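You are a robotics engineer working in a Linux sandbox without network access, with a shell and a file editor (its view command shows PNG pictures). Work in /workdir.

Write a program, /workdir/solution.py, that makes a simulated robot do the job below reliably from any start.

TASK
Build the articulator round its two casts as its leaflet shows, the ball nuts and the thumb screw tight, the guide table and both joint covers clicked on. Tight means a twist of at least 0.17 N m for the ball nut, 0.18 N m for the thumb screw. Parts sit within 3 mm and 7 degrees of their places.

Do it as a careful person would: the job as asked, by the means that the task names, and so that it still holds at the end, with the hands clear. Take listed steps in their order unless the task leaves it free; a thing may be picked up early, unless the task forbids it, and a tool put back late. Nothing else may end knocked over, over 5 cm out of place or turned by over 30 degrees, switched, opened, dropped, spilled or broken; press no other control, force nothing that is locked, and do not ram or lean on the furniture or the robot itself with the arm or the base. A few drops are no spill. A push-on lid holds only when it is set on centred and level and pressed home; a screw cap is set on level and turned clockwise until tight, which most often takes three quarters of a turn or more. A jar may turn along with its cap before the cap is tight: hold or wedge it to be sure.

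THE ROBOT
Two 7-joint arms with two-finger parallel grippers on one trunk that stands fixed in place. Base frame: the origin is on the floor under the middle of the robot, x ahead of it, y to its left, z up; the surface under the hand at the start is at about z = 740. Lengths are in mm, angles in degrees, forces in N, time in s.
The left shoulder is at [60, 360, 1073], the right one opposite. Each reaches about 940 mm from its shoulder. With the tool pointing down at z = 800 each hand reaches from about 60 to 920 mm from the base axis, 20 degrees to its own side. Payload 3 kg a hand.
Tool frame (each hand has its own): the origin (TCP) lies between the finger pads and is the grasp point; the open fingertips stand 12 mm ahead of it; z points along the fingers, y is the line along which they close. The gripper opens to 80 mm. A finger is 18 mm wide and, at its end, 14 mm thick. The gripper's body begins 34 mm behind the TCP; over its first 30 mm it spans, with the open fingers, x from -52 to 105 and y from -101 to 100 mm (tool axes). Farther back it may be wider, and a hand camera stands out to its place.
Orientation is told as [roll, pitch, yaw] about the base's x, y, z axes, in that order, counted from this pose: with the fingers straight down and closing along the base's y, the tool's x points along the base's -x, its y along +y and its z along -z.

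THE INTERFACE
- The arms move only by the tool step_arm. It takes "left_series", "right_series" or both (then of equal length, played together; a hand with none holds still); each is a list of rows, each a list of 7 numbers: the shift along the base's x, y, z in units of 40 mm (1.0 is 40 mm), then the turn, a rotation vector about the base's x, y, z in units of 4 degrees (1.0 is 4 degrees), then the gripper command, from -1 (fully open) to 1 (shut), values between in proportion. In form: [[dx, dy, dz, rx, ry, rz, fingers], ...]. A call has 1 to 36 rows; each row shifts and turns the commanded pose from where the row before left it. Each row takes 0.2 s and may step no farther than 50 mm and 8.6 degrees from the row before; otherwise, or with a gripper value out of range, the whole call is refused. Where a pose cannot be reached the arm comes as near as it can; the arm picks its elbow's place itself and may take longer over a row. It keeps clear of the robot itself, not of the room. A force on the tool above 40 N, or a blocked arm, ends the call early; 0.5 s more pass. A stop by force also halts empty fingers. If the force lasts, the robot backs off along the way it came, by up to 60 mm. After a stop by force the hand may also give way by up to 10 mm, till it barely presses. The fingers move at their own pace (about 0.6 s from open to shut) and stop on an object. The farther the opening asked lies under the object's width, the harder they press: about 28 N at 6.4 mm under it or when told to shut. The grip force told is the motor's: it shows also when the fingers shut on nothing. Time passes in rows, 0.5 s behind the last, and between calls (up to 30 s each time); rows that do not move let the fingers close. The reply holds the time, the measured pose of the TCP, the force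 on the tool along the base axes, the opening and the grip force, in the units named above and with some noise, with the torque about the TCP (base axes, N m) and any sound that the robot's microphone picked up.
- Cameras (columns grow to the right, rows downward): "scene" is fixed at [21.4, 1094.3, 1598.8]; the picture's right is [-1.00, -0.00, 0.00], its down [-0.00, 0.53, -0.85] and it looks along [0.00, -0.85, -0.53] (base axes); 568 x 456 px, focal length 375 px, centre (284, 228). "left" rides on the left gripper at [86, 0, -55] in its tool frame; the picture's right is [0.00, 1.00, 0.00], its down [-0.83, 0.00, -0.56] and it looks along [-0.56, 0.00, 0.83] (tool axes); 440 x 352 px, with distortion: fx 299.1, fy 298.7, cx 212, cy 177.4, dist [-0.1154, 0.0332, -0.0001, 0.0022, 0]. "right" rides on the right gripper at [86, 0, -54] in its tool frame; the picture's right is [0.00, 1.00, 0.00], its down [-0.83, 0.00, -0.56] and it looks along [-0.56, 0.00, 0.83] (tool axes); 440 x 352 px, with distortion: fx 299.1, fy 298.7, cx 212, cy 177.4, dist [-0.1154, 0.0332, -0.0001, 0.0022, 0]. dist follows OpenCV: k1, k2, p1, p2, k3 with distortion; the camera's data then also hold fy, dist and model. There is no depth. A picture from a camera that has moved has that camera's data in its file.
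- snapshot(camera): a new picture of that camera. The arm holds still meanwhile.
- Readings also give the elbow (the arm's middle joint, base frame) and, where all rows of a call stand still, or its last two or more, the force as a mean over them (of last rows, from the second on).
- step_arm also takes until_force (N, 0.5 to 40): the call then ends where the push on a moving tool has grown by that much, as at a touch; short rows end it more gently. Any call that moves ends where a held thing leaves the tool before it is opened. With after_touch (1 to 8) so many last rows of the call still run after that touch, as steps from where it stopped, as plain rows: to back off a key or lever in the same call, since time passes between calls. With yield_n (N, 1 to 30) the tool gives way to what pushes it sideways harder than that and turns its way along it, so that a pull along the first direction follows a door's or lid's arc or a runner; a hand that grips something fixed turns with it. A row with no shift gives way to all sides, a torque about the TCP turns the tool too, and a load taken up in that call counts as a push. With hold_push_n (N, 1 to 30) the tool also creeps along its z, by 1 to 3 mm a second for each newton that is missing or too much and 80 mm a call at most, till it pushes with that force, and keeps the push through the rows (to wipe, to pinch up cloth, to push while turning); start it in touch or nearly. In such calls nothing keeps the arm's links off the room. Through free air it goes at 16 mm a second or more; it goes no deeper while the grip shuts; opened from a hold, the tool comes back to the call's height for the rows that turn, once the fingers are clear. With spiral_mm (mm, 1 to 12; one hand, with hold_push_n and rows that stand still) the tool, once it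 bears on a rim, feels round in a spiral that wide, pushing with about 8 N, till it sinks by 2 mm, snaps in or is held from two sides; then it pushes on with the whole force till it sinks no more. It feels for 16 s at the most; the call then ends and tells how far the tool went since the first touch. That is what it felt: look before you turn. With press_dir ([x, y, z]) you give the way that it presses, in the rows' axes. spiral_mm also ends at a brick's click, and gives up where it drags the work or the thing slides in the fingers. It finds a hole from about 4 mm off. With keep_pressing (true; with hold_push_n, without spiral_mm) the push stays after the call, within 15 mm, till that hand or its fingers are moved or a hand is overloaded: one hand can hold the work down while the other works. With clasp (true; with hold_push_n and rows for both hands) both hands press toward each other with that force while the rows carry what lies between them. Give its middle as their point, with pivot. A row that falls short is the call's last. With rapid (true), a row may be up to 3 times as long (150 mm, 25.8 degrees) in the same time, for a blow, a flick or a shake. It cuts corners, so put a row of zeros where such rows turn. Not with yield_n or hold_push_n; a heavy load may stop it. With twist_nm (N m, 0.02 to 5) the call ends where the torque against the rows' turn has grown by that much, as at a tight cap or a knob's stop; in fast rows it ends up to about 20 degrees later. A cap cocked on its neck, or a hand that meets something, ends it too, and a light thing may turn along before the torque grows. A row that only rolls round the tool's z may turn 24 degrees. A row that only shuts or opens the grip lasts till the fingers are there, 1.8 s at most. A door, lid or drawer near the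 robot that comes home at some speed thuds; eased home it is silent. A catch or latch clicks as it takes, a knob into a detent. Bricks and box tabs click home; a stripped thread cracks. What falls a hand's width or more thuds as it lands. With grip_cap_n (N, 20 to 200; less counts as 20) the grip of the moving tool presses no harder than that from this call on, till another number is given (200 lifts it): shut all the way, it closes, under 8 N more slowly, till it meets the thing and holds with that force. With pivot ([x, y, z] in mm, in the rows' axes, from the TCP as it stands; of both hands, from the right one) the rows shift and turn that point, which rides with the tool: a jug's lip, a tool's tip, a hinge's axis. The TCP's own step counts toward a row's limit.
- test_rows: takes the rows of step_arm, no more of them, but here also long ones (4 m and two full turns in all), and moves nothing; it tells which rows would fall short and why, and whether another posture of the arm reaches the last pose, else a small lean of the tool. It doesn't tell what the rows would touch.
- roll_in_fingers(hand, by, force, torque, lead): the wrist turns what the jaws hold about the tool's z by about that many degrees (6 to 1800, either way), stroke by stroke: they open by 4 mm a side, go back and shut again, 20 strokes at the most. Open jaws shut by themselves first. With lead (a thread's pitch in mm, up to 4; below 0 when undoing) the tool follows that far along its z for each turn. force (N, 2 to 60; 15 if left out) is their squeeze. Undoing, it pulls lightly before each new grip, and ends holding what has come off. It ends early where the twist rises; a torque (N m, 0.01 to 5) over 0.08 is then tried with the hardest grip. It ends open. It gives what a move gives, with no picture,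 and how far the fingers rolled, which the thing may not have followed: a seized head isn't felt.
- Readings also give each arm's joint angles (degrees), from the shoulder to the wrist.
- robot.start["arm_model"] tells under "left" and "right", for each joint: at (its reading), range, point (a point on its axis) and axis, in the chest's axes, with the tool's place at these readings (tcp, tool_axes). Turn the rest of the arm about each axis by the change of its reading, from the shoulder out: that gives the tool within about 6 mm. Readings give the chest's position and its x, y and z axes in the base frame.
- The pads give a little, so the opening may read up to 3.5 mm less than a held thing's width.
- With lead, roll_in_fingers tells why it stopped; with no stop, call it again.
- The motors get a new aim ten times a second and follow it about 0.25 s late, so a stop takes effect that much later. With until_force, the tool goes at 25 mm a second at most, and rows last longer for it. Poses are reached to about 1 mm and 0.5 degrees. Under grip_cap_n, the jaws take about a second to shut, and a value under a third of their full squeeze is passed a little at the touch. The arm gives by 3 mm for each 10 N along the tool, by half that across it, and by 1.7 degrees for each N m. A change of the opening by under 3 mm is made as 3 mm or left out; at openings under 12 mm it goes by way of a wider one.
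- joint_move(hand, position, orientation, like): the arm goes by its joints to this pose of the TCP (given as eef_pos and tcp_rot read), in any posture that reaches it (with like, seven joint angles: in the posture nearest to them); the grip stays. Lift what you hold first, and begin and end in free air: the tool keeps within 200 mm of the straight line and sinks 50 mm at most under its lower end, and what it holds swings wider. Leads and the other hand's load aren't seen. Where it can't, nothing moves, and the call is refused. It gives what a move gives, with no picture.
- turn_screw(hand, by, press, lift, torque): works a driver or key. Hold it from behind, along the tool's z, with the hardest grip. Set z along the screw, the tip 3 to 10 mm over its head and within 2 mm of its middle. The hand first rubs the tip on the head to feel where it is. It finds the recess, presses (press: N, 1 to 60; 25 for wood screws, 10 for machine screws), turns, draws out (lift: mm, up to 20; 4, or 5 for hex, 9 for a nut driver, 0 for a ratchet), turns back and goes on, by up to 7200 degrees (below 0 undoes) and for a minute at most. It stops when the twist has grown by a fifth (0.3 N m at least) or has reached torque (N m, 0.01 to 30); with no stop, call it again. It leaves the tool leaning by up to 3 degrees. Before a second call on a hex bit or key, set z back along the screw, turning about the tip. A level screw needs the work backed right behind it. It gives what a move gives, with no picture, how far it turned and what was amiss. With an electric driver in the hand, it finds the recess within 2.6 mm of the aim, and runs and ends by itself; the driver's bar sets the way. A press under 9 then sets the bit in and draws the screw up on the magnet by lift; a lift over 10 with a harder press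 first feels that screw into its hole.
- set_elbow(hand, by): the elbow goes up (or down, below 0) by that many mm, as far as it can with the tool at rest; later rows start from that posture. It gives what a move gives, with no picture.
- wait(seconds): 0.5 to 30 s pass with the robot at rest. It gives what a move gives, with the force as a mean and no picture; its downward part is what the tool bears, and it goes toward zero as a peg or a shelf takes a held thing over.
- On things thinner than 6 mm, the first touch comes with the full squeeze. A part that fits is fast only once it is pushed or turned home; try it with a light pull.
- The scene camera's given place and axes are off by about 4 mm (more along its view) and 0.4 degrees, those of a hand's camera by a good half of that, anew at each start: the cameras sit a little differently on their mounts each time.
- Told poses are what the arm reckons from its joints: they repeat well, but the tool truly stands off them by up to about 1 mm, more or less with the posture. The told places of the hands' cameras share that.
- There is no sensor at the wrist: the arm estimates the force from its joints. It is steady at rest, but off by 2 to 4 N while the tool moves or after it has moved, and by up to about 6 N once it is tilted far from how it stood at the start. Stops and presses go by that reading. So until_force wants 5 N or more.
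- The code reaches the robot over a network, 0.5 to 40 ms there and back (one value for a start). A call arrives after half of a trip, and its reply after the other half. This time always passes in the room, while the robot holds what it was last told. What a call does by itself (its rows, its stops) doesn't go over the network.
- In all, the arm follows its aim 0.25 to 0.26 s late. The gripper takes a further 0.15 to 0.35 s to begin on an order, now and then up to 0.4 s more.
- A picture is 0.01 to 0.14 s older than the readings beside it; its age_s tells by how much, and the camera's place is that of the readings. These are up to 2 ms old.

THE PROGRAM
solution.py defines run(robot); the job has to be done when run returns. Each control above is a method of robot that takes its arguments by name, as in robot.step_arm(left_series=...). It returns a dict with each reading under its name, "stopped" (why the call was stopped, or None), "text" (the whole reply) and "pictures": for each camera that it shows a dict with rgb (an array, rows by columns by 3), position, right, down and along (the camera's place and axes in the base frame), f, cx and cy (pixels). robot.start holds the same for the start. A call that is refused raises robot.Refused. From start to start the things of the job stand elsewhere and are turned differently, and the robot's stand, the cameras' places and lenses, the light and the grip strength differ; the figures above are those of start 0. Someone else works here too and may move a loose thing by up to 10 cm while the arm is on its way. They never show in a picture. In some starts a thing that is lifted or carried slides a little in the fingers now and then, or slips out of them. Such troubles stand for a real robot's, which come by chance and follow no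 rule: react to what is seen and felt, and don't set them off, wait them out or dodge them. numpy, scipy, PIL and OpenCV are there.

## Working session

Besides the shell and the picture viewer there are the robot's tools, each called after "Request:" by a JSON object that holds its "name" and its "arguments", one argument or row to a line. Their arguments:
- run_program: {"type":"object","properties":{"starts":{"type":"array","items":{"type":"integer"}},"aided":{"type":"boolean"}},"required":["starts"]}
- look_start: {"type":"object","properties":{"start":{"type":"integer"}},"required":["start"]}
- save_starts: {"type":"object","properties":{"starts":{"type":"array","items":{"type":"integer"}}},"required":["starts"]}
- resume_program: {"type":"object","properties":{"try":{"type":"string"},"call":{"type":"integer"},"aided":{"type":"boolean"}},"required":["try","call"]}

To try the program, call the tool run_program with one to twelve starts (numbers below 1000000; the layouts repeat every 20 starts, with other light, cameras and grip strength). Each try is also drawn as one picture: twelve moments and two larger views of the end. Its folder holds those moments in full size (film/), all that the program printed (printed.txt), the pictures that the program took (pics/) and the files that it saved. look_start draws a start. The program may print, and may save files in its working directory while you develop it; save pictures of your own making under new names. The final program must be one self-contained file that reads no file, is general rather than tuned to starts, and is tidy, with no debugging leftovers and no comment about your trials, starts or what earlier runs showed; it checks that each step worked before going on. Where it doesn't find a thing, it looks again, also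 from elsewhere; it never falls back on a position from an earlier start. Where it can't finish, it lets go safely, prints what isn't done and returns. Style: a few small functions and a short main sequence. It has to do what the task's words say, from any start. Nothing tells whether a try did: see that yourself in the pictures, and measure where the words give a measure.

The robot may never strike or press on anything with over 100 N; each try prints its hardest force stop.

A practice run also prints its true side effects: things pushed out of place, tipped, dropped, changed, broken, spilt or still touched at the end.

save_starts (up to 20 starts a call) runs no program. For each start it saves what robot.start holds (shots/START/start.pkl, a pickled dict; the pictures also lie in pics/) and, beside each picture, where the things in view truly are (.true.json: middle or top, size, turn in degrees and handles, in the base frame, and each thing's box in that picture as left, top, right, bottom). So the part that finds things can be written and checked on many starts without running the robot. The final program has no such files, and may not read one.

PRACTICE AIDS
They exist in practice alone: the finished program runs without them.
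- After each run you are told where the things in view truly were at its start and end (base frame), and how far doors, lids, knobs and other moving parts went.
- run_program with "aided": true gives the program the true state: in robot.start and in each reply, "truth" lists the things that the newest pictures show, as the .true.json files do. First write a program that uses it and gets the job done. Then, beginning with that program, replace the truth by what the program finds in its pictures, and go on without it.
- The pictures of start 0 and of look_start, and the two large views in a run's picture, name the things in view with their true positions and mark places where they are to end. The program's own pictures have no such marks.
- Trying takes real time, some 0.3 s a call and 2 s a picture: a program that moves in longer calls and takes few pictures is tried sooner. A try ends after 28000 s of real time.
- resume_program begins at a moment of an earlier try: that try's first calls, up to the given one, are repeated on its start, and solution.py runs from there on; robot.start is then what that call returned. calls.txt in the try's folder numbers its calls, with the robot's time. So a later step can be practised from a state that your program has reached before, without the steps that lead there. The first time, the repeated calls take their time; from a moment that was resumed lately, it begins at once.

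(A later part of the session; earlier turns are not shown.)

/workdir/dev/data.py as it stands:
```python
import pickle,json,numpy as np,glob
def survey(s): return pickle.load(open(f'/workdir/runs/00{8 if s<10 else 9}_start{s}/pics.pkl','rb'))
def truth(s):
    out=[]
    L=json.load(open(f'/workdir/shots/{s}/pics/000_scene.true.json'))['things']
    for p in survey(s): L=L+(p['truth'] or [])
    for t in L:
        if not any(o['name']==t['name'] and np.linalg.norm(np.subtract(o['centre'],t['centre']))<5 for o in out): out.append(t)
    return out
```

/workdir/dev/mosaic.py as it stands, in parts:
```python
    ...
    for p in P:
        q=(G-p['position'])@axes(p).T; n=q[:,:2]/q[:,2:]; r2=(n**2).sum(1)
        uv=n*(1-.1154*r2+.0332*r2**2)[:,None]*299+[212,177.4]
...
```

View /workdir/v/a.png

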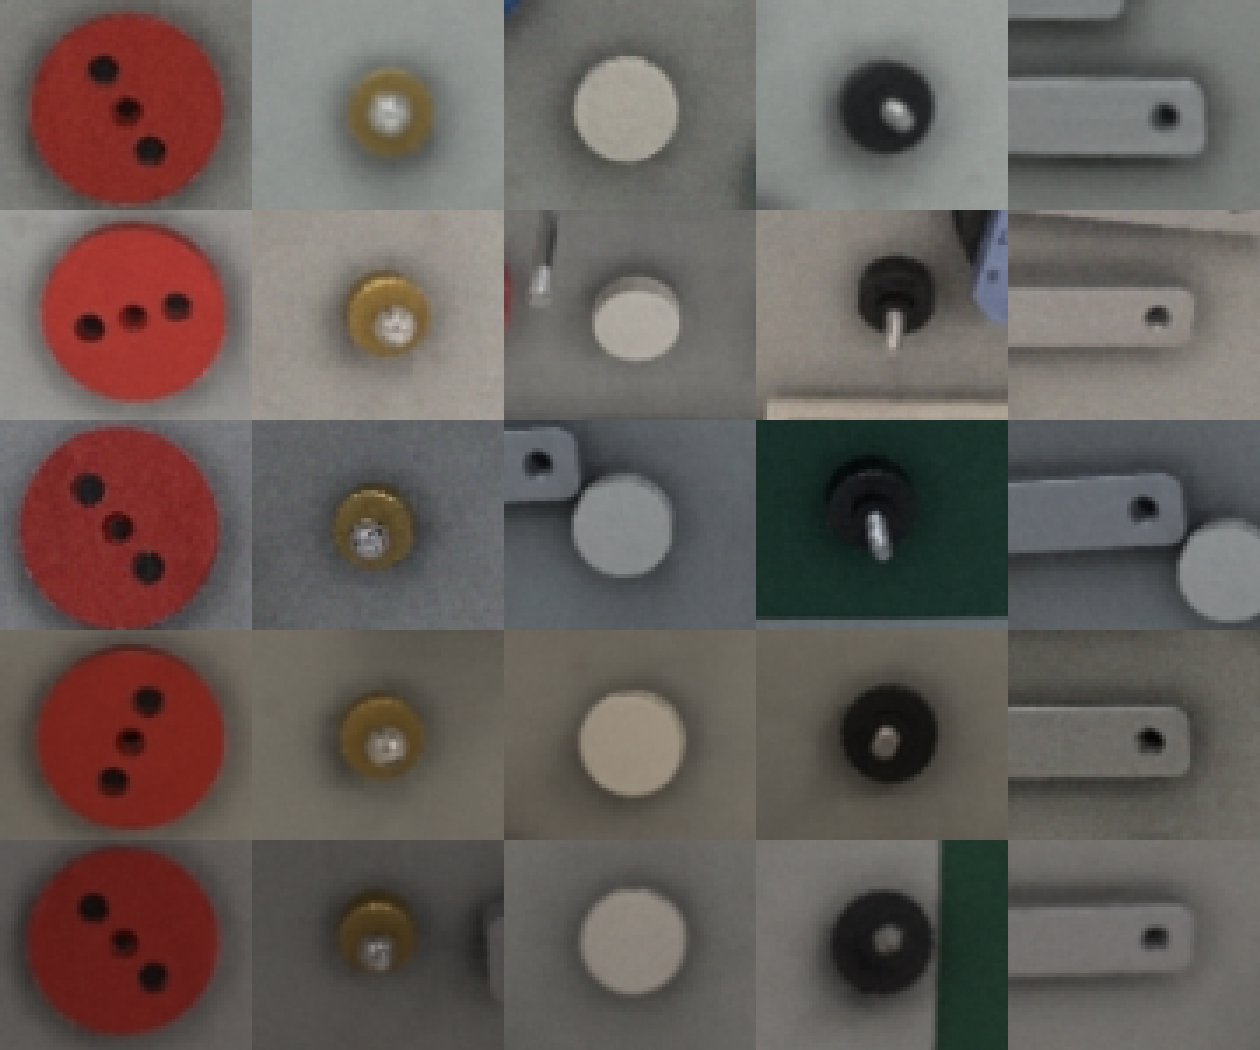

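```bash
cd /workdir; mkdir -p src; cat > src/10_geometry.py <<'E'
import itertools
from dataclasses import dataclass

import cv2
import numpy as np
from scipy import fft, ndimage
from scipy.spatial import ConvexHull
from scipy.spatial.transform import Rotation

UP = np.array([0.0, 0.0, 1.0])


# ---------------------------------------------------------------- geometry

def frame(axes=np.eye(3), origin=(0, 0, 0)):
    pose = np.eye(4)
    pose[:3, :3], pose[:3, 3] = axes, origin
    return pose


def shift(x=0.0, y=0.0, z=0.0):
    return frame(origin=(x, y, z))


def turn(axis, degrees):
    i, j = {'x': (1, 2), 'y': (2, 0), 'z': (0, 1)}[axis]
    c, s = np.cos(np.radians(degrees)), np.sin(np.radians(degrees))
    pose = np.eye(4)
    pose[i, i], pose[i, j], pose[j, i], pose[j, j] = c, -s, s, c
    return pose


def inv(pose):
    return frame(pose[:3, :3].T, -pose[:3, :3].T @ pose[:3, 3])


def carry(pose, points):
    return np.asarray(points) @ pose[:3, :3].T + pose[:3, 3]


def norm(vectors):
    return np.linalg.norm(vectors, axis=-1)


def unit(vectors):
    return vectors / np.maximum(norm(vectors), 1e-9)[..., None]


def moved(pose, step):
    """The pose after a step: a shift and a rotation vector (radians) about its origin."""
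    return frame(Rotation.from_rotvec(step[3:]).as_matrix() @ pose[:3, :3], pose[:3, 3] + step[:3])


def step_between(start, end):
    spin = Rotation.from_matrix(end[:3, :3] @ start[:3, :3].T).as_rotvec()
    return np.r_[end[:3, 3] - start[:3, 3], spin]


def apart(one, other):
    """Distance in mm and angle in degrees between two poses."""
    step = step_between(one, other)
    return norm(step[:3]), np.degrees(norm(step[3:]))


def wrap(degrees, period=360):
    return (degrees + period / 2) % period - period / 2


def tilt_of(pose):
    return np.degrees(np.arccos(np.clip(pose[2, 2], -1, 1)))


def yaw_of(pose):
    return np.degrees(np.arctan2(pose[1, 0] - pose[0, 1], pose[0, 0] + pose[1, 1]))


def levelled(pose):
    return shift(*pose[:3, 3]) @ turn('z', yaw_of(pose))


def at_height(outline, z):
    return np.c_[outline, np.full(len(outline), float(z))]


def circle(radius, centre=(0, 0), count=24):
    angles = np.arange(count) * 2 * np.pi / count
    return np.c_[np.cos(angles), np.sin(angles)] * radius + centre


def mirrored(half):
    """A closed outline from its right half, which runs from front to rear."""
    half = np.array(half, float)
    return np.r_[half, half[::-1] * (-1, 1)]


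def rounded_bar(half_length, front, rear, radius):
    arc = circle(radius, count=12)
    return mirrored(np.r_[arc[[9, 10, 11, 0]] + (half_length - radius, front + radius),
                          arc[:4] + (half_length - radius, rear - radius)])


def along(path, spacing):
    """Evenly spread points of a polyline, and its direction at each."""
    legs = np.diff(path, axis=0)
    ends = np.cumsum(norm(legs))
    count = max(int(ends[-1] / spacing), 2)
    runs = (np.arange(count) + 0.5) * ends[-1] / count
    leg = np.searchsorted(ends, runs)
    ways = unit(legs[leg])
    return path[leg + 1] - ways * (ends[leg] - runs)[:, None], ways


class Shape:
    """A rigid body as convex solids, with the edges by which a camera sees it."""

    def __init__(self, spacing=1.5):
        self.spacing = spacing
        self.solids, self.corners, self.balls = [], [], []
        self.edges = np.zeros((0, 7))   # point, direction, weight
        self.flanks = np.zeros((0, 5))  # point on a cylinder's axis, radius, weight

    def solid(self, corners):
        self.corners.append(np.array(corners, float))
        self.solids.append(np.unique(ConvexHull(corners).equations.round(5), axis=0))
        return self

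    def box(self, xs, ys, zs):
        return self.solid(list(itertools.product(xs, ys, zs)))

    def edge(self, path, weight=1.0):
        if weight:
            points, ways = along(np.array(path, float), self.spacing)
            self.edges = np.r_[self.edges, np.c_[points, ways, np.full(len(ways), weight)]]
        return self

    def loop(self, outline, z, weight=1.0):
        return self.edge(at_height(np.r_[outline, outline[:1]], z), weight)

    def prism(self, outline, low, high, weights=(0.5, 1.0)):
        self.loop(outline, low, weights[0]).loop(outline, high, weights[1])
        return self.solid(np.r_[at_height(outline, low), at_height(outline, high)])

    def ring(self, radius, z, centre=(0, 0), weight=1.0):
        return self.loop(circle(radius, centre, 120), z, weight)

    def cylinder(self, radius, low, high, centre=(0, 0), weights=(1.0, 1.0, 1.0), tip=None):
        """A cylinder or cone; the weights are those of its lower rim, flanks and upper rim."""
        tip = tip or radius
        self.ring(radius, low, centre, weights[0]).ring(tip, high, centre, weights[2])
        if weights[1]:
            axis, _ = along(np.array([(*centre, low), (*centre, high)], float), self.spacing)
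            radii = np.interp(axis[:, 2], (low, high), (radius, tip))
            self.flanks = np.r_[self.flanks, np.c_[axis, radii, np.full(len(axis), weights[1])]]
        return self.solid(np.r_[at_height(circle(radius, centre), low), at_height(circle(tip, centre), high)])

    def ball(self, radius, z):
        self.balls.append((radius, z))
        ways = np.array([w for w in itertools.product((-1, 0, 1), repeat=3) if any(w)], float)
        return self.solid(unit(ways) * radius + (0, 0, z))

    def welded(self):
        """Drops the edges along which two of the solids join flush."""
        points, ways = self.edges[:, :3], self.edges[:, 3:6]
        outside = points + np.cross(ways, UP) * 0.7
        seam = (self.distance(outside) < 0.05) & (self.edges[:, 6] <= 1)
        self.edges = self.edges[~seam]
        return self

    def bounds(self):
        corners = np.concatenate(self.corners)
        return corners.min(0), corners.max(0)

    def distance(self, points):
        """A lower bound of the points' distances from the body; negative inside."""
        return np.min([(points @ planes[:, :3].T + planes[:, 3]).max(1) for planes in self.solids], axis=0)

    def hides(self, points, eye):
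        hidden = np.zeros(len(points), bool)
        for planes in self.solids:
            start = points @ planes[:, :3].T + planes[:, 3] + 0.25
            rate = (eye - points) @ planes[:, :3].T + 1e-9
            cross = -start / rate
            enter = np.where(rate < 0, cross, 0).max(1).clip(0)
            hidden |= enter < np.where(rate > 0, cross, 1).min(1)
        return hidden

    def contour(self, eye):
        """The edges and silhouette lines that show from a viewpoint."""
        view = eye[:2] - self.flanks[:, :2]
        spread = np.arccos(np.minimum(self.flanks[:, 3] / np.maximum(norm(view), 1e-6), 1))
        steep = norm(view) / np.maximum(norm(eye - self.flanks[:, :3]), 1e-6)
        lines = [self.edges]
        for side in (-1, 1):
            angle = np.arctan2(view[:, 1], view[:, 0]) + side * spread
            points = self.flanks[:, :3] + at_height(np.c_[np.cos(angle), np.sin(angle)], 0) * self.flanks[:, 3:4]
            lines.append(np.c_[points, np.tile(UP * side, (len(points), 1)), self.flanks[:, 4] * steep])
        for radius, z in self.balls:
            sight = unit(eye - (0, 0, z))
            across = unit(np.cross(sight, (0.6, 0.8, 0.01)))
            spokes = circle(1) @ np.array([across, np.cross(sight, across)])
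            lines.append(np.c_[spokes * radius + (0, 0, z), np.cross(sight, spokes), np.full(len(spokes), 0.5)])
        lines = np.concatenate(lines)
        return lines, ~self.hides(lines[:, :3], eye)
E
cat > src/30_vision.py <<'E'


# ---------------------------------------------------------------- seeing

OPPONENT = np.array([[0.33, 0.34, 0.33], [0.9, -0.9, 0.0], [0.45, 0.45, -0.9]], np.float32)
ON_BENCH = (30, 30, 0.01, 0.01, 0.01, 30)  # how far a fit may go: mm along and degrees about x, y, z
LEVEL = (30, 30, 10, 0.01, 0.01, 30)
FREE = (30, 30, 30, 30, 30, 30)


class Picture:
    """A hand camera's picture, white-balanced on the grey in it."""

    def __init__(self, data, camera, fingers):
        self.camera, self.fingers = camera, fingers
        axes = Rotation.from_matrix(np.c_[data['right'], data['down'], data['along']]).as_matrix()
        self.told = frame(axes, data['position'])
        self.focal = np.array([data['f'], data.get('fy', data['f'])])
        self.centre = np.array([data['cx'], data['cy']])
        self.dist = np.array(data.get('dist', np.zeros(5)), float)
        rgb = np.asarray(data['rgb'], np.float32)
        self.size = np.array(rgb.shape[1::-1])
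        some = rgb[::4, ::4].reshape(-1, 3)
        grey = some[(np.ptp(some, axis=1) < 0.25 * some.max(1)) & (some.max(1) > 0.5 * np.percentile(some, 90))]
        self.rgb = cv2.GaussianBlur(rgb / np.median(grey if len(grey) > 50 else some + 1, axis=0), (0, 0), 0.6)
        self.shades = self.rgb @ OPPONENT.T

    @property
    def pose(self):
        return self.told @ self.camera.correction

    @property
    def tool(self):
        return self.told @ inv(self.camera.mount)

    def project(self, points):
        """The pixels of points, and which of them lie in the picture."""
        local = carry(inv(self.pose), points)
        depth = np.maximum(local[..., 2], 1)
        x, y = local[..., 0] / depth, local[..., 1] / depth
        r2 = np.minimum(x * x + y * y, 2)
        k1, k2, p1, p2, k3 = self.dist
        gain = 1 + r2 * (k1 + r2 * (k2 + r2 * k3))
        pixels = np.stack([x * gain + 2 * p1 * x * y + p2 * (r2 + 2 * x * x),
                           y * gain + 2 * p2 * x * y + p1 * (r2 + 2 * y * y)], -1) * self.focal + self.centre
        return pixels, (r2 < 2) & (depth > 1) & (pixels > 2).all(-1) & (pixels < self.size - 3).all(-1)

    def shows(self, points, others=()):
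        """Which points are in the picture and not behind the fingers or other things."""
        eye = self.pose[:3, 3]
        seen = self.project(points)[1]
        for shape, pose in [(self.fingers, self.tool), *others]:
            local, local_eye = carry(inv(pose), points), carry(inv(pose), eye)
            low, high = shape.bounds()
            miss = norm(np.cross(unit(local - local_eye), (low + high) / 2 - local_eye))
            near = seen & (miss < norm(high - low) / 2)
            if near.any():
                seen[near] = ~shape.hides(local[near], local_eye)
        return seen

    def contour(self, shape, pose, others=()):
        lines, open_ = shape.contour(carry(inv(pose), self.pose[:3, 3]))
        lines = lines[open_]
        return lines[self.shows(carry(pose, lines[:, :3]), others)]

    def contrasts(self, lines, pose, reach):
        """Edge contrast at half-pixel steps across the lines; also their pixels and normals."""
        points = carry(pose, lines[:, :3])
        pixels = self.project(points)[0]
        ways = unit(self.project(points + 0.1 * lines[:, 3:6] @ pose[:3, :3].T)[0] - pixels)
        normals = ways[:, ::-1] * (1, -1)
        across = np.arange(-reach - 1, reach + 1.1, 0.5)
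        grid = pixels[:, None] + across[:, None] * normals[:, None]
        profile = sum(sample(self.shades, grid + k * ways[:, None]) for k in (-1, 0, 1)) / 3
        return norm(profile[:, 2:] - profile[:, :-2]), pixels, normals

    def match(self, lines, pose, reach):
        """For each point of the lines: the nearest strong edge's pixel, the normal, and a weight."""
        contrast, pixels, normals = self.contrasts(lines, pose, reach)
        before, middle, after = contrast[:, :-2], contrast[:, 1:-1], contrast[:, 2:]
        across = np.arange(-reach, reach + 0.1, 0.5)
        worth = np.where((middle >= before) & (middle > after), clarity(middle), 0)
        best = np.arange(len(lines)), (worth * np.exp(-(across / reach) ** 2)).argmax(1)
        bend = np.minimum((before - 2 * middle + after)[best], -1e-6)
        offset = across[best[1]] + np.clip(0.25 * (before - after)[best] / bend, -0.5, 0.5)
        return pixels + offset[:, None] * normals, normals, worth[best] * lines[:, 6]


def sample(image, pixels):
    pixels = pixels.astype(np.float32)
    return cv2.remap(image, pixels[..., 0], pixels[..., 1], cv2.INTER_CUBIC, borderMode=cv2.BORDER_REPLICATE)


def clarity(contrast):
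    return contrast ** 2 / (contrast ** 2 + 0.05 ** 2)


def edge_equations(picture, lines, pose, reach):
    """Weighted offsets of the seen edges from the lines, their rates of change with a shift, and the points."""
    found, normals, weights = picture.match(lines, pose, reach)
    points = carry(pose, lines[:, :3])
    pixels = picture.project(points + np.r_[np.zeros((1, 3)), 0.01 * np.eye(3)][:, None])[0]
    offsets = ((found - pixels[0]) * normals).sum(1)
    rates = ((pixels[1:] - pixels[0]) * normals).sum(2).T / 0.01
    weights = np.sqrt(weights) / (1 + (2.5 * offsets / reach) ** 2)
    return offsets * weights, rates * weights[:, None], points


def stiffness(freedom):
    return np.diag(1 / np.r_[freedom[:3], np.radians(freedom[3:])] ** 2)


def fit(shape, pose, pictures, freedom=ON_BENCH, others=(), reaches=(6, 4, 3, 2, 1.5, 1.5), axes=np.eye(3)):
    """Moves a shape until its contour lies on the pictures' edges."""
    start = pose
    basis = np.kron(np.eye(2), axes)
    prior = basis @ stiffness(freedom) @ basis.T
    for count, reach in enumerate(reaches):
        if count % 2 == 0:
            contours = [picture.contour(shape, pose, others) for picture in pictures]
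        left, right = prior.copy(), prior @ step_between(pose, start)
        for picture, lines in zip(pictures, contours):
            if len(lines):
                offsets, rates, points = edge_equations(picture, lines, pose, reach)
                rows = np.c_[rates, np.cross(points - pose[:3, 3], rates)]
                left += rows.T @ rows
                right += rows.T @ offsets
        pose = moved(pose, np.linalg.solve(left, right))
    return pose


def support(shape, pose, pictures, others=()):
    """The share of a shape's contour that lies on edges in the pictures."""
    found, total = 0.0, 10.0
    for picture in pictures:
        lines = picture.contour(shape, pose, others)
        if len(lines):
            pixels, _, weights = picture.match(lines, pose, 2)
            offsets = norm(pixels - picture.project(carry(pose, lines[:, :3]))[0])
            slack = 0.8 + 80 / norm(picture.pose[:3, 3] - pose[:3, 3])
            found += weights @ np.exp(-(offsets / slack) ** 2)
            total += lines[:, 6].sum()
    return found / total
E
cat > dev/shapefit.py <<'E'
import sys,pickle;sys.path.insert(0,'/workdir/dev')
exec(open('/workdir/src/10_geometry.py').read());exec(open('/workdir/src/30_vision.py').read())
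from data import *
class Cam:
    def __init__(s):
        s.correction=np.eye(4); s.mount=frame(np.c_[[0,1,0],[-.8268,0,-.5625],[-.5625,0,.8268]],(85.5,0,-55))
def fingers(w):
    s=Shape()
    for k in (-1,1):
        s.box((-10,10),(k*(w/2-.5),k*(w/2+15)),(-9,11.5))
        s.solid([(x,k*(w/2+y),z) for x in (-12,12) for y,z in ((4,-6),(16,-6),(14,-37),(28,-37))])
    return s
def load(P,cams=None,w=80):
    cams=cams or {'left':Cam(),'right':Cam()}
    out=[]
    for p in P:
        q=Picture(p,cams[p['hand']],fingers(w));q.raw=p;out.append(q)
    return out
def bundle(objs,params,iters=(10,8,6,4,3,2,2,1.5,1.5,1.5),fixed=(),verbose=True,campri=(5,5,5,1,1,1)):
    """objs: list of dict(build,pose,pics,free). params: dict name->value"""
    names=[k for k in params if k not in fixed]
    cams=list({id(p.camera):p.camera for o in objs for p in o['pics']}.values())
    n=len(names)+6*len(cams)+6*len(objs); p0=dict(params)
    for o in objs: o.setdefault('start',o['pose'].copy())
    for it,reach in enumerate(iters):
        H=np.zeros((n,n));g=np.zeros(n);cache={}
        for i,k in enumerate(names):
            w=1/(1.5**2) if it>=3 else 1e6; H[i,i]+=w; g[i]+=w*(p0[k]-params[k])
        for i,c in enumerate(cams):
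            a=len(names)+6*i;H[a:a+6,a:a+6]+=stiffness(campri)
        for oi,o in enumerate(objs):
            b=len(names)+6*len(cams)+6*oi
            S=stiffness(o.get('free',ON_BENCH));H[b:b+6,b:b+6]+=S;g[b:b+6]+=S@step_between(o['pose'],o['start'])
            if o['build'] not in cache:
                class Tr(dict):
                    def __getitem__(s,k): used.add(k); return dict.__getitem__(s,k)
                used=set(); sh=o['build'](Tr(params))
                cache[o['build']]=sh,{k:o['build']({**params,k:params[k]+1e-4}) for k in used if k in names and it>=3}
            sh,var=cache[o['build']]; o['shape']=sh; res=[]
            others=[(q['shape'],q['pose']) for q in objs if q is not o and 'shape' in q and q['pics'][0].camera is o['pics'][0].camera]
            for pic in o['pics']:
                eye=carry(inv(o['pose']),pic.pose[:3,3])
                L,m=sh.contour(eye); m&=pic.shows(carry(o['pose'],L[:,:3]),others)
                if m.sum()<5: continue
                off,rates,pts=edge_equations(pic,L[m],o['pose'],reach); res.append(off)
                J=np.zeros((len(off),n)); J[:,b:b+6]=np.c_[rates,np.cross(pts-o['pose'][:3,3],rates)]
                a=len(names)+6*cams.index(pic.camera); R=pic.told[:3,:3]
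                J[:,a:a+6]=-np.c_[rates@R,np.cross(pts-pic.pose[:3,3],rates)@R]
                for k,s2 in var.items():
                    L2,_=s2.contour(eye)
                    if len(L2)==len(L): J[:,names.index(k)]=(((L2[m,:3]-L[m,:3])/1e-4@o['pose'][:3,:3].T)*rates).sum(1)
                H+=J.T@J; g+=J.T@off
            o['rms']=np.sqrt(np.mean(np.concatenate(res)**2)) if res else 0
        d=np.linalg.solve(H,g)
        for i,k in enumerate(names): params[k]+=d[i]
        for i,c in enumerate(cams): c.correction=moved(c.correction,d[len(names)+6*i:][:6])
        for i,o in enumerate(objs): o['pose']=moved(o['pose'],d[len(names)+6*len(cams)+6*i:][:6])
    if verbose:
        print({k:round(float(params[k]),2) for k in names if abs(params[k]-p0[k])>1e-6})
        for c in cams: s=step_between(np.eye(4),c.correction);print('cam',s[:3].round(2),np.degrees(s[3:]).round(2))
        for o in objs: print(o['build'].__name__,o['pose'][:3,3].round(2),round(yaw_of(o['pose']),1),'rms',round(o['rms'],2),'sup',round(support(o['shape'],o['pose'],o['pics']),2))
def overlay(pic,items,box=None,f=4,size=None):
    im=(np.clip(pic.rgb*140,0,255)).astype(np.uint8)[...,::-1]
    px=[pic.project(carry(T,pic.contour(s,T,[i for i in items if i[1] is not T])[:,:3]))[0] for s,T in items]
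    if box is None:
        a=px[0] if len(px[0]) else np.array([[200,170]]);c=(a.min(0)+a.max(0))/2;h=np.ptp(a,axis=0).max()/2+10;box=(c[0]-h,c[1]-h,c[0]+h,c[1]+h)
    if size: f=size/(box[2]-box[0])
    M=np.array([[f,0,-box[0]*f],[0,f,-box[1]*f]])
    im=cv2.warpAffine(np.ascontiguousarray(im),M,(round((box[2]-box[0])*f),round((box[3]-box[1])*f)),flags=cv2.INTER_CUBIC)
    for k,a in enumerate(px):
        for u in a: cv2.circle(im,tuple(((u-box[:2])*f*16).astype(int)),14,[(0,255,0),(255,0,255),(0,255,255)][min(k,2)],-1,cv2.LINE_AA,4)
    return im
def grid(ims,cols,out='/workdir/v/a.png'):
    ims=list(ims)
    while len(ims)%cols: ims.append(ims[0]*0)
    cv2.imwrite(out,np.vstack([np.hstack(ims[i:i+cols]) for i in range(0,len(ims),cols)]))
def tpose(t,dy=0): return shift(t['centre'][0],t['centre'][1],t['foot_top_z'][0])@turn('z',t['yaw'])@shift(0,dy,0)
def rect(pic,T,half,res,step=10,plane='xy'):
    hx,hy=half;a=np.arange(-hx,hx,res);b=np.arange(hy,-hy,-res);A,B=np.meshgrid(a,b)
    P=np.stack([A,B,0*A],-1)
    im=np.clip(sample(pic.rgb,pic.project(carry(T,P))[0])*150,0,255).astype(np.uint8)[...,::-1].copy();o=im.copy()
    for x in np.arange(-(hx//step)*step,hx,step): cv2.line(o,(round((x+hx)/res),0),(round((x+hx)/res),9999),(0,255,255) if x==0 else (255,255,0),1)
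    for y in np.arange(-(hy//step)*step,hy,step): cv2.line(o,(0,round((hy-y)/res)),(9999,round((hy-y)/res)),(0,255,255) if y==0 else (255,255,0),1)
    return cv2.addWeighted(im,.7,o,.3,0)
E
cat > dev/m1.py <<'E'
from shapefit import *
def blue(p):
    s=Shape().cylinder(p['bR'],0,p['bH'])
    for k in (-1,1): s.ring(p['bhr'],p['bH'],(0,k*p[f'bhy{k}'])).cylinder(p['bpr'],p['bH'],p['bpz'],(k*p[f'bpx{k}'],0),(.3,1,1),tip=p['bpt'])
    return s
def red(p):
    s=Shape().cylinder(p['rR'],0,p['rH']).ring(p['rc'],p['rH'])
    for k in (-1,1): s.ring(p[f'rhr{k}'],p['rH'],(k*p[f'rhx{k}'],0))
    return s
def nut(p): return Shape().cylinder(p['nR'],0,p['nH']).ball(p['nb'],p['nz'])
def guide(p): return Shape().cylinder(p['gR'],p['g0'],p['g1']).cylinder(4,0,9,weights=(0,0,0))
def cover(p): return Shape().cylinder(p['cR'],0,p['cH'])
def screw(p): return Shape().cylinder(p['sR'],0,p['sH']).cylinder(p['sc'],p['sH'],p['sz'],weights=(0,.3,.3)).cylinder(p['ss'],p['sz'],p['st'],weights=(.3,1,.3))
def ucast(p):
    s=Shape().cylinder(p['uR'],p['u0'],p['u1'])
    for k in (-1,1): s.cylinder(p['upr'],p['u1'],p['upz'],(k*p[f'upx{k}'],p['upy']),(.5,1,1),tip=p['upt'])
    return s
par=dict(bR=29,bH=9,bhr=3.4,bpr=4,bpt=3,bpz=14,rR=29,rH=9,rc=4.7,nR=12.3,nH=11,nb=5.5,nz=18.5,gR=15,g0=9,g1=19,cR=12.5,cH=14,sR=14,sH=12,sc=7,sz=19,ss=3,st=36,uR=28,u0=24,u1=33,upr=4,upt=3,upz=38,upy=0)
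for k in (-1,1): par.update({f'bhy{k}':16,f'bpx{k}':14,f'rhr{k}':4.8,f'rhx{k}':14,f'upx{k}':14})
B={'lower mounting plate':blue,'upper mounting plate':red,'ball nut':nut,'incisal guide table':guide,'joint cover':cover,'thumb screw':screw,'mounted upper cast':ucast}
if __name__=='__main__':
    objs=[];PP={}
    for s in (10,17,16):
        P=PP[s]=load(pickle.load(open(f'runs/005_start{s}/pics.pkl','rb')))
        for t in truth(s):
            if t['name'] in B and t['centre'][0]<500 and t['tilt'] in (0,180):
                objs.append(dict(build=B[t['name']],pose=tpose(t),pics=P,s=s))
    bundle(objs,par)
    pickle.dump({s:PP[s][0].camera.correction for s in PP},open('dev/cal005.pkl','wb'))
    ims=[];seen=set()
    for o in objs:
        if o['build'] in seen: continue
        seen.add(o['build'])
        L=[p for p in o['pics'] if B.get(p.raw['tag'].split(' [')[0]) is o['build']]
        ims+=[overlay(p,[(o['shape'],o['pose'])],size=330) for p in L[1:3]]
    grid(ims,4)
E
time python3 dev/m1.py
```

```text
{'bR': 28.68, 'bH': 8.6, 'bhr': 3.19, 'bpr': 4.34, 'bpt': 2.85, 'bpz': 13.86, 'rR': 28.65, 'rH': 8.65, 'rc': 4.55, 'nR': 12.42, 'nH': 10.62, 'nb': 5.51, 'nz': 17.94, 'gR': 14.86, 'g0': 9.48, 'g1': 18.58, 'cR': 11.99, 'cH': 12.87, 'sR': 13.9, 'sH': 10.79, 'sc': 7.01, 'sz': 17.98, 'ss': 3.02, 'st': 35.09, 'uR': 27.74, 'u0': 23.89, 'u1': 32.34, 'upr': 4.26, 'upt': 2.87, 'upz': 37.95, 'upy': 0.04, 'bhy-1': 15.95, 'bpx-1': 13.97, 'rhr-1': 4.6, 'rhx-1': 13.98, 'upx-1': 14.07, 'bhy1': 16.07, 'bpx1': 14.04, 'rhr1': 4.69, 'rhx1': 13.89, 'upx1': 13.94}
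cam [0.88 1.49 0.56] [ 0.03 -0.18  0.23]
cam [-0.88  2.59  6.28] [0.1  0.18 0.06]
cam [-1.74 -1.04  1.27] [ 0.03  0.12 -0.01]
blue [ 396.25 -222.27  740.  ] -27.7 rms 0.19 sup 0.72
red [ 385.83 -322.56  740.  ] 108.6 rms 0.21 sup 0.79
nut [371.06  63.93 740.  ] 143.8 rms 0.19 sup 0.68
nut [428.85   4.23 740.  ] 74.0 rms 0.19 sup 0.66
guide [ 451.6  -137.79  740.  ] 119.6 rms 0.19 sup 0.81
ucast [ 353.38 -276.35  740.  ] -160.4 rms 0.18 sup 0.74
nut [343.83 -28.12 740.  ] 55.0 rms 0.2 sup 0.6
nut [497.53 -79.2  740.  ] -16.0 rms 0.18 sup 0.59
screw [458.05 -67.03 740.  ] -91.1 rms 0.16 sup 0.59
cover [ 443.27 -275.58  740.  ] -84.8 rms 0.2 sup 0.63
blue [ 371.67 -296.26  740.  ] 124.6 rms 0.18 sup 0.71
ucast [ 392.44 -191.45  740.  ] 149.2 rms 0.19 sup 0.72
red [ 482.66 -447.16  740.  ] -22.3 rms 0.19 sup 0.82
nut [ 469.63 -226.42  740.  ] -101.8 rms 0.18 sup 0.67
cover [384.01   7.57 740.  ] 121.4 rms 0.19 sup 0.71
real	0m9.076s
user	0m16.831s
sys	0m0.204s
```

View /workdir/v/a.png

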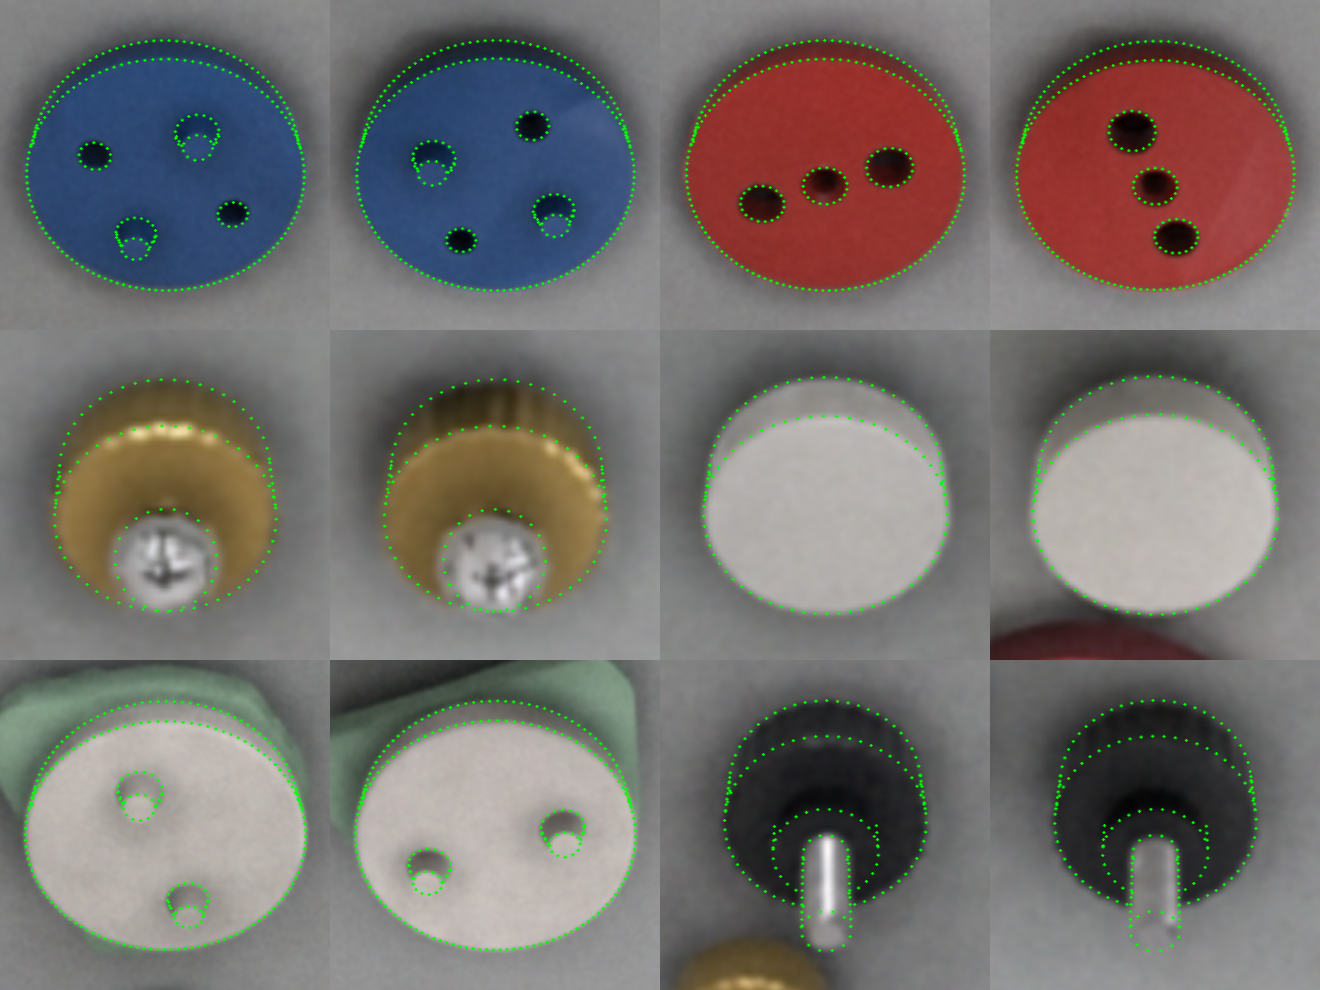

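```bash
cd /workdir; cat > dev/m2.py <<'E'
from m1 import *
cal=pickle.load(open('dev/cal005.pkl','rb'))
def get(s):
    P=load(pickle.load(open(f'runs/005_start{s}/pics.pkl','rb')));P[0].camera.correction=cal[s];return P,{t['name']:t for t in truth(s)}
if __name__=='__main__':
    ims=[]
    P,T=get(10); ims.append(rect(P[6],tpose(T['wax bite record'])@shift(z=8.5),(40,35),.11))
    P,T=get(17); ims.append(rect(P[0],tpose(T['mounted lower cast'])@shift(z=22),(40,35),.11))
    ims.append(rect(P[6],shift(353.38,-276.35,740)@turn('z',-160.4)@shift(z=22),(40,35),.11))
    ims.append(rect(P[0],tpose(T['mounted lower cast'])@shift(z=31),(40,35),.11))
    grid(ims,2)
    par.update({'bR': 28.68, 'bH': 8.6,'rR': 28.65, 'rH': 8.65,'nR': 12.42, 'nH': 10.62, 'nb': 5.51, 'nz': 17.94, 'gR': 14.86, 'g0': 9.48, 'g1': 18.58, 'cR': 11.99, 'cH': 12.87, 'sR': 13.9, 'sH': 10.79, 'sz': 17.98,'st': 35.09, 'uR': 27.74, 'u0': 23.89, 'u1': 32.34})
    P=load(pickle.load(open(f'runs/006_start9/pics.pkl','rb')))
    objs=[dict(build=B[t['name']],pose=tpose(t),pics=P) for t in truth(9) if t['name'] in B]
    bundle(objs,par,fixed=list(par),verbose=False)
    pickle.dump(P[0].camera.correction,open('dev/cal006.pkl','wb'))
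    T={t['name']:t for t in truth(9)}
    grid([rect(P[0],tpose(T['lower articulator frame'])@shift(z=12),(75,90),.2),rect(P[15],tpose(T['upper articulator frame'])@shift(z=10),(75,90),.2)],2,'v/b.png')
E
python3 dev/m2.py
```

```text
(no output)
```

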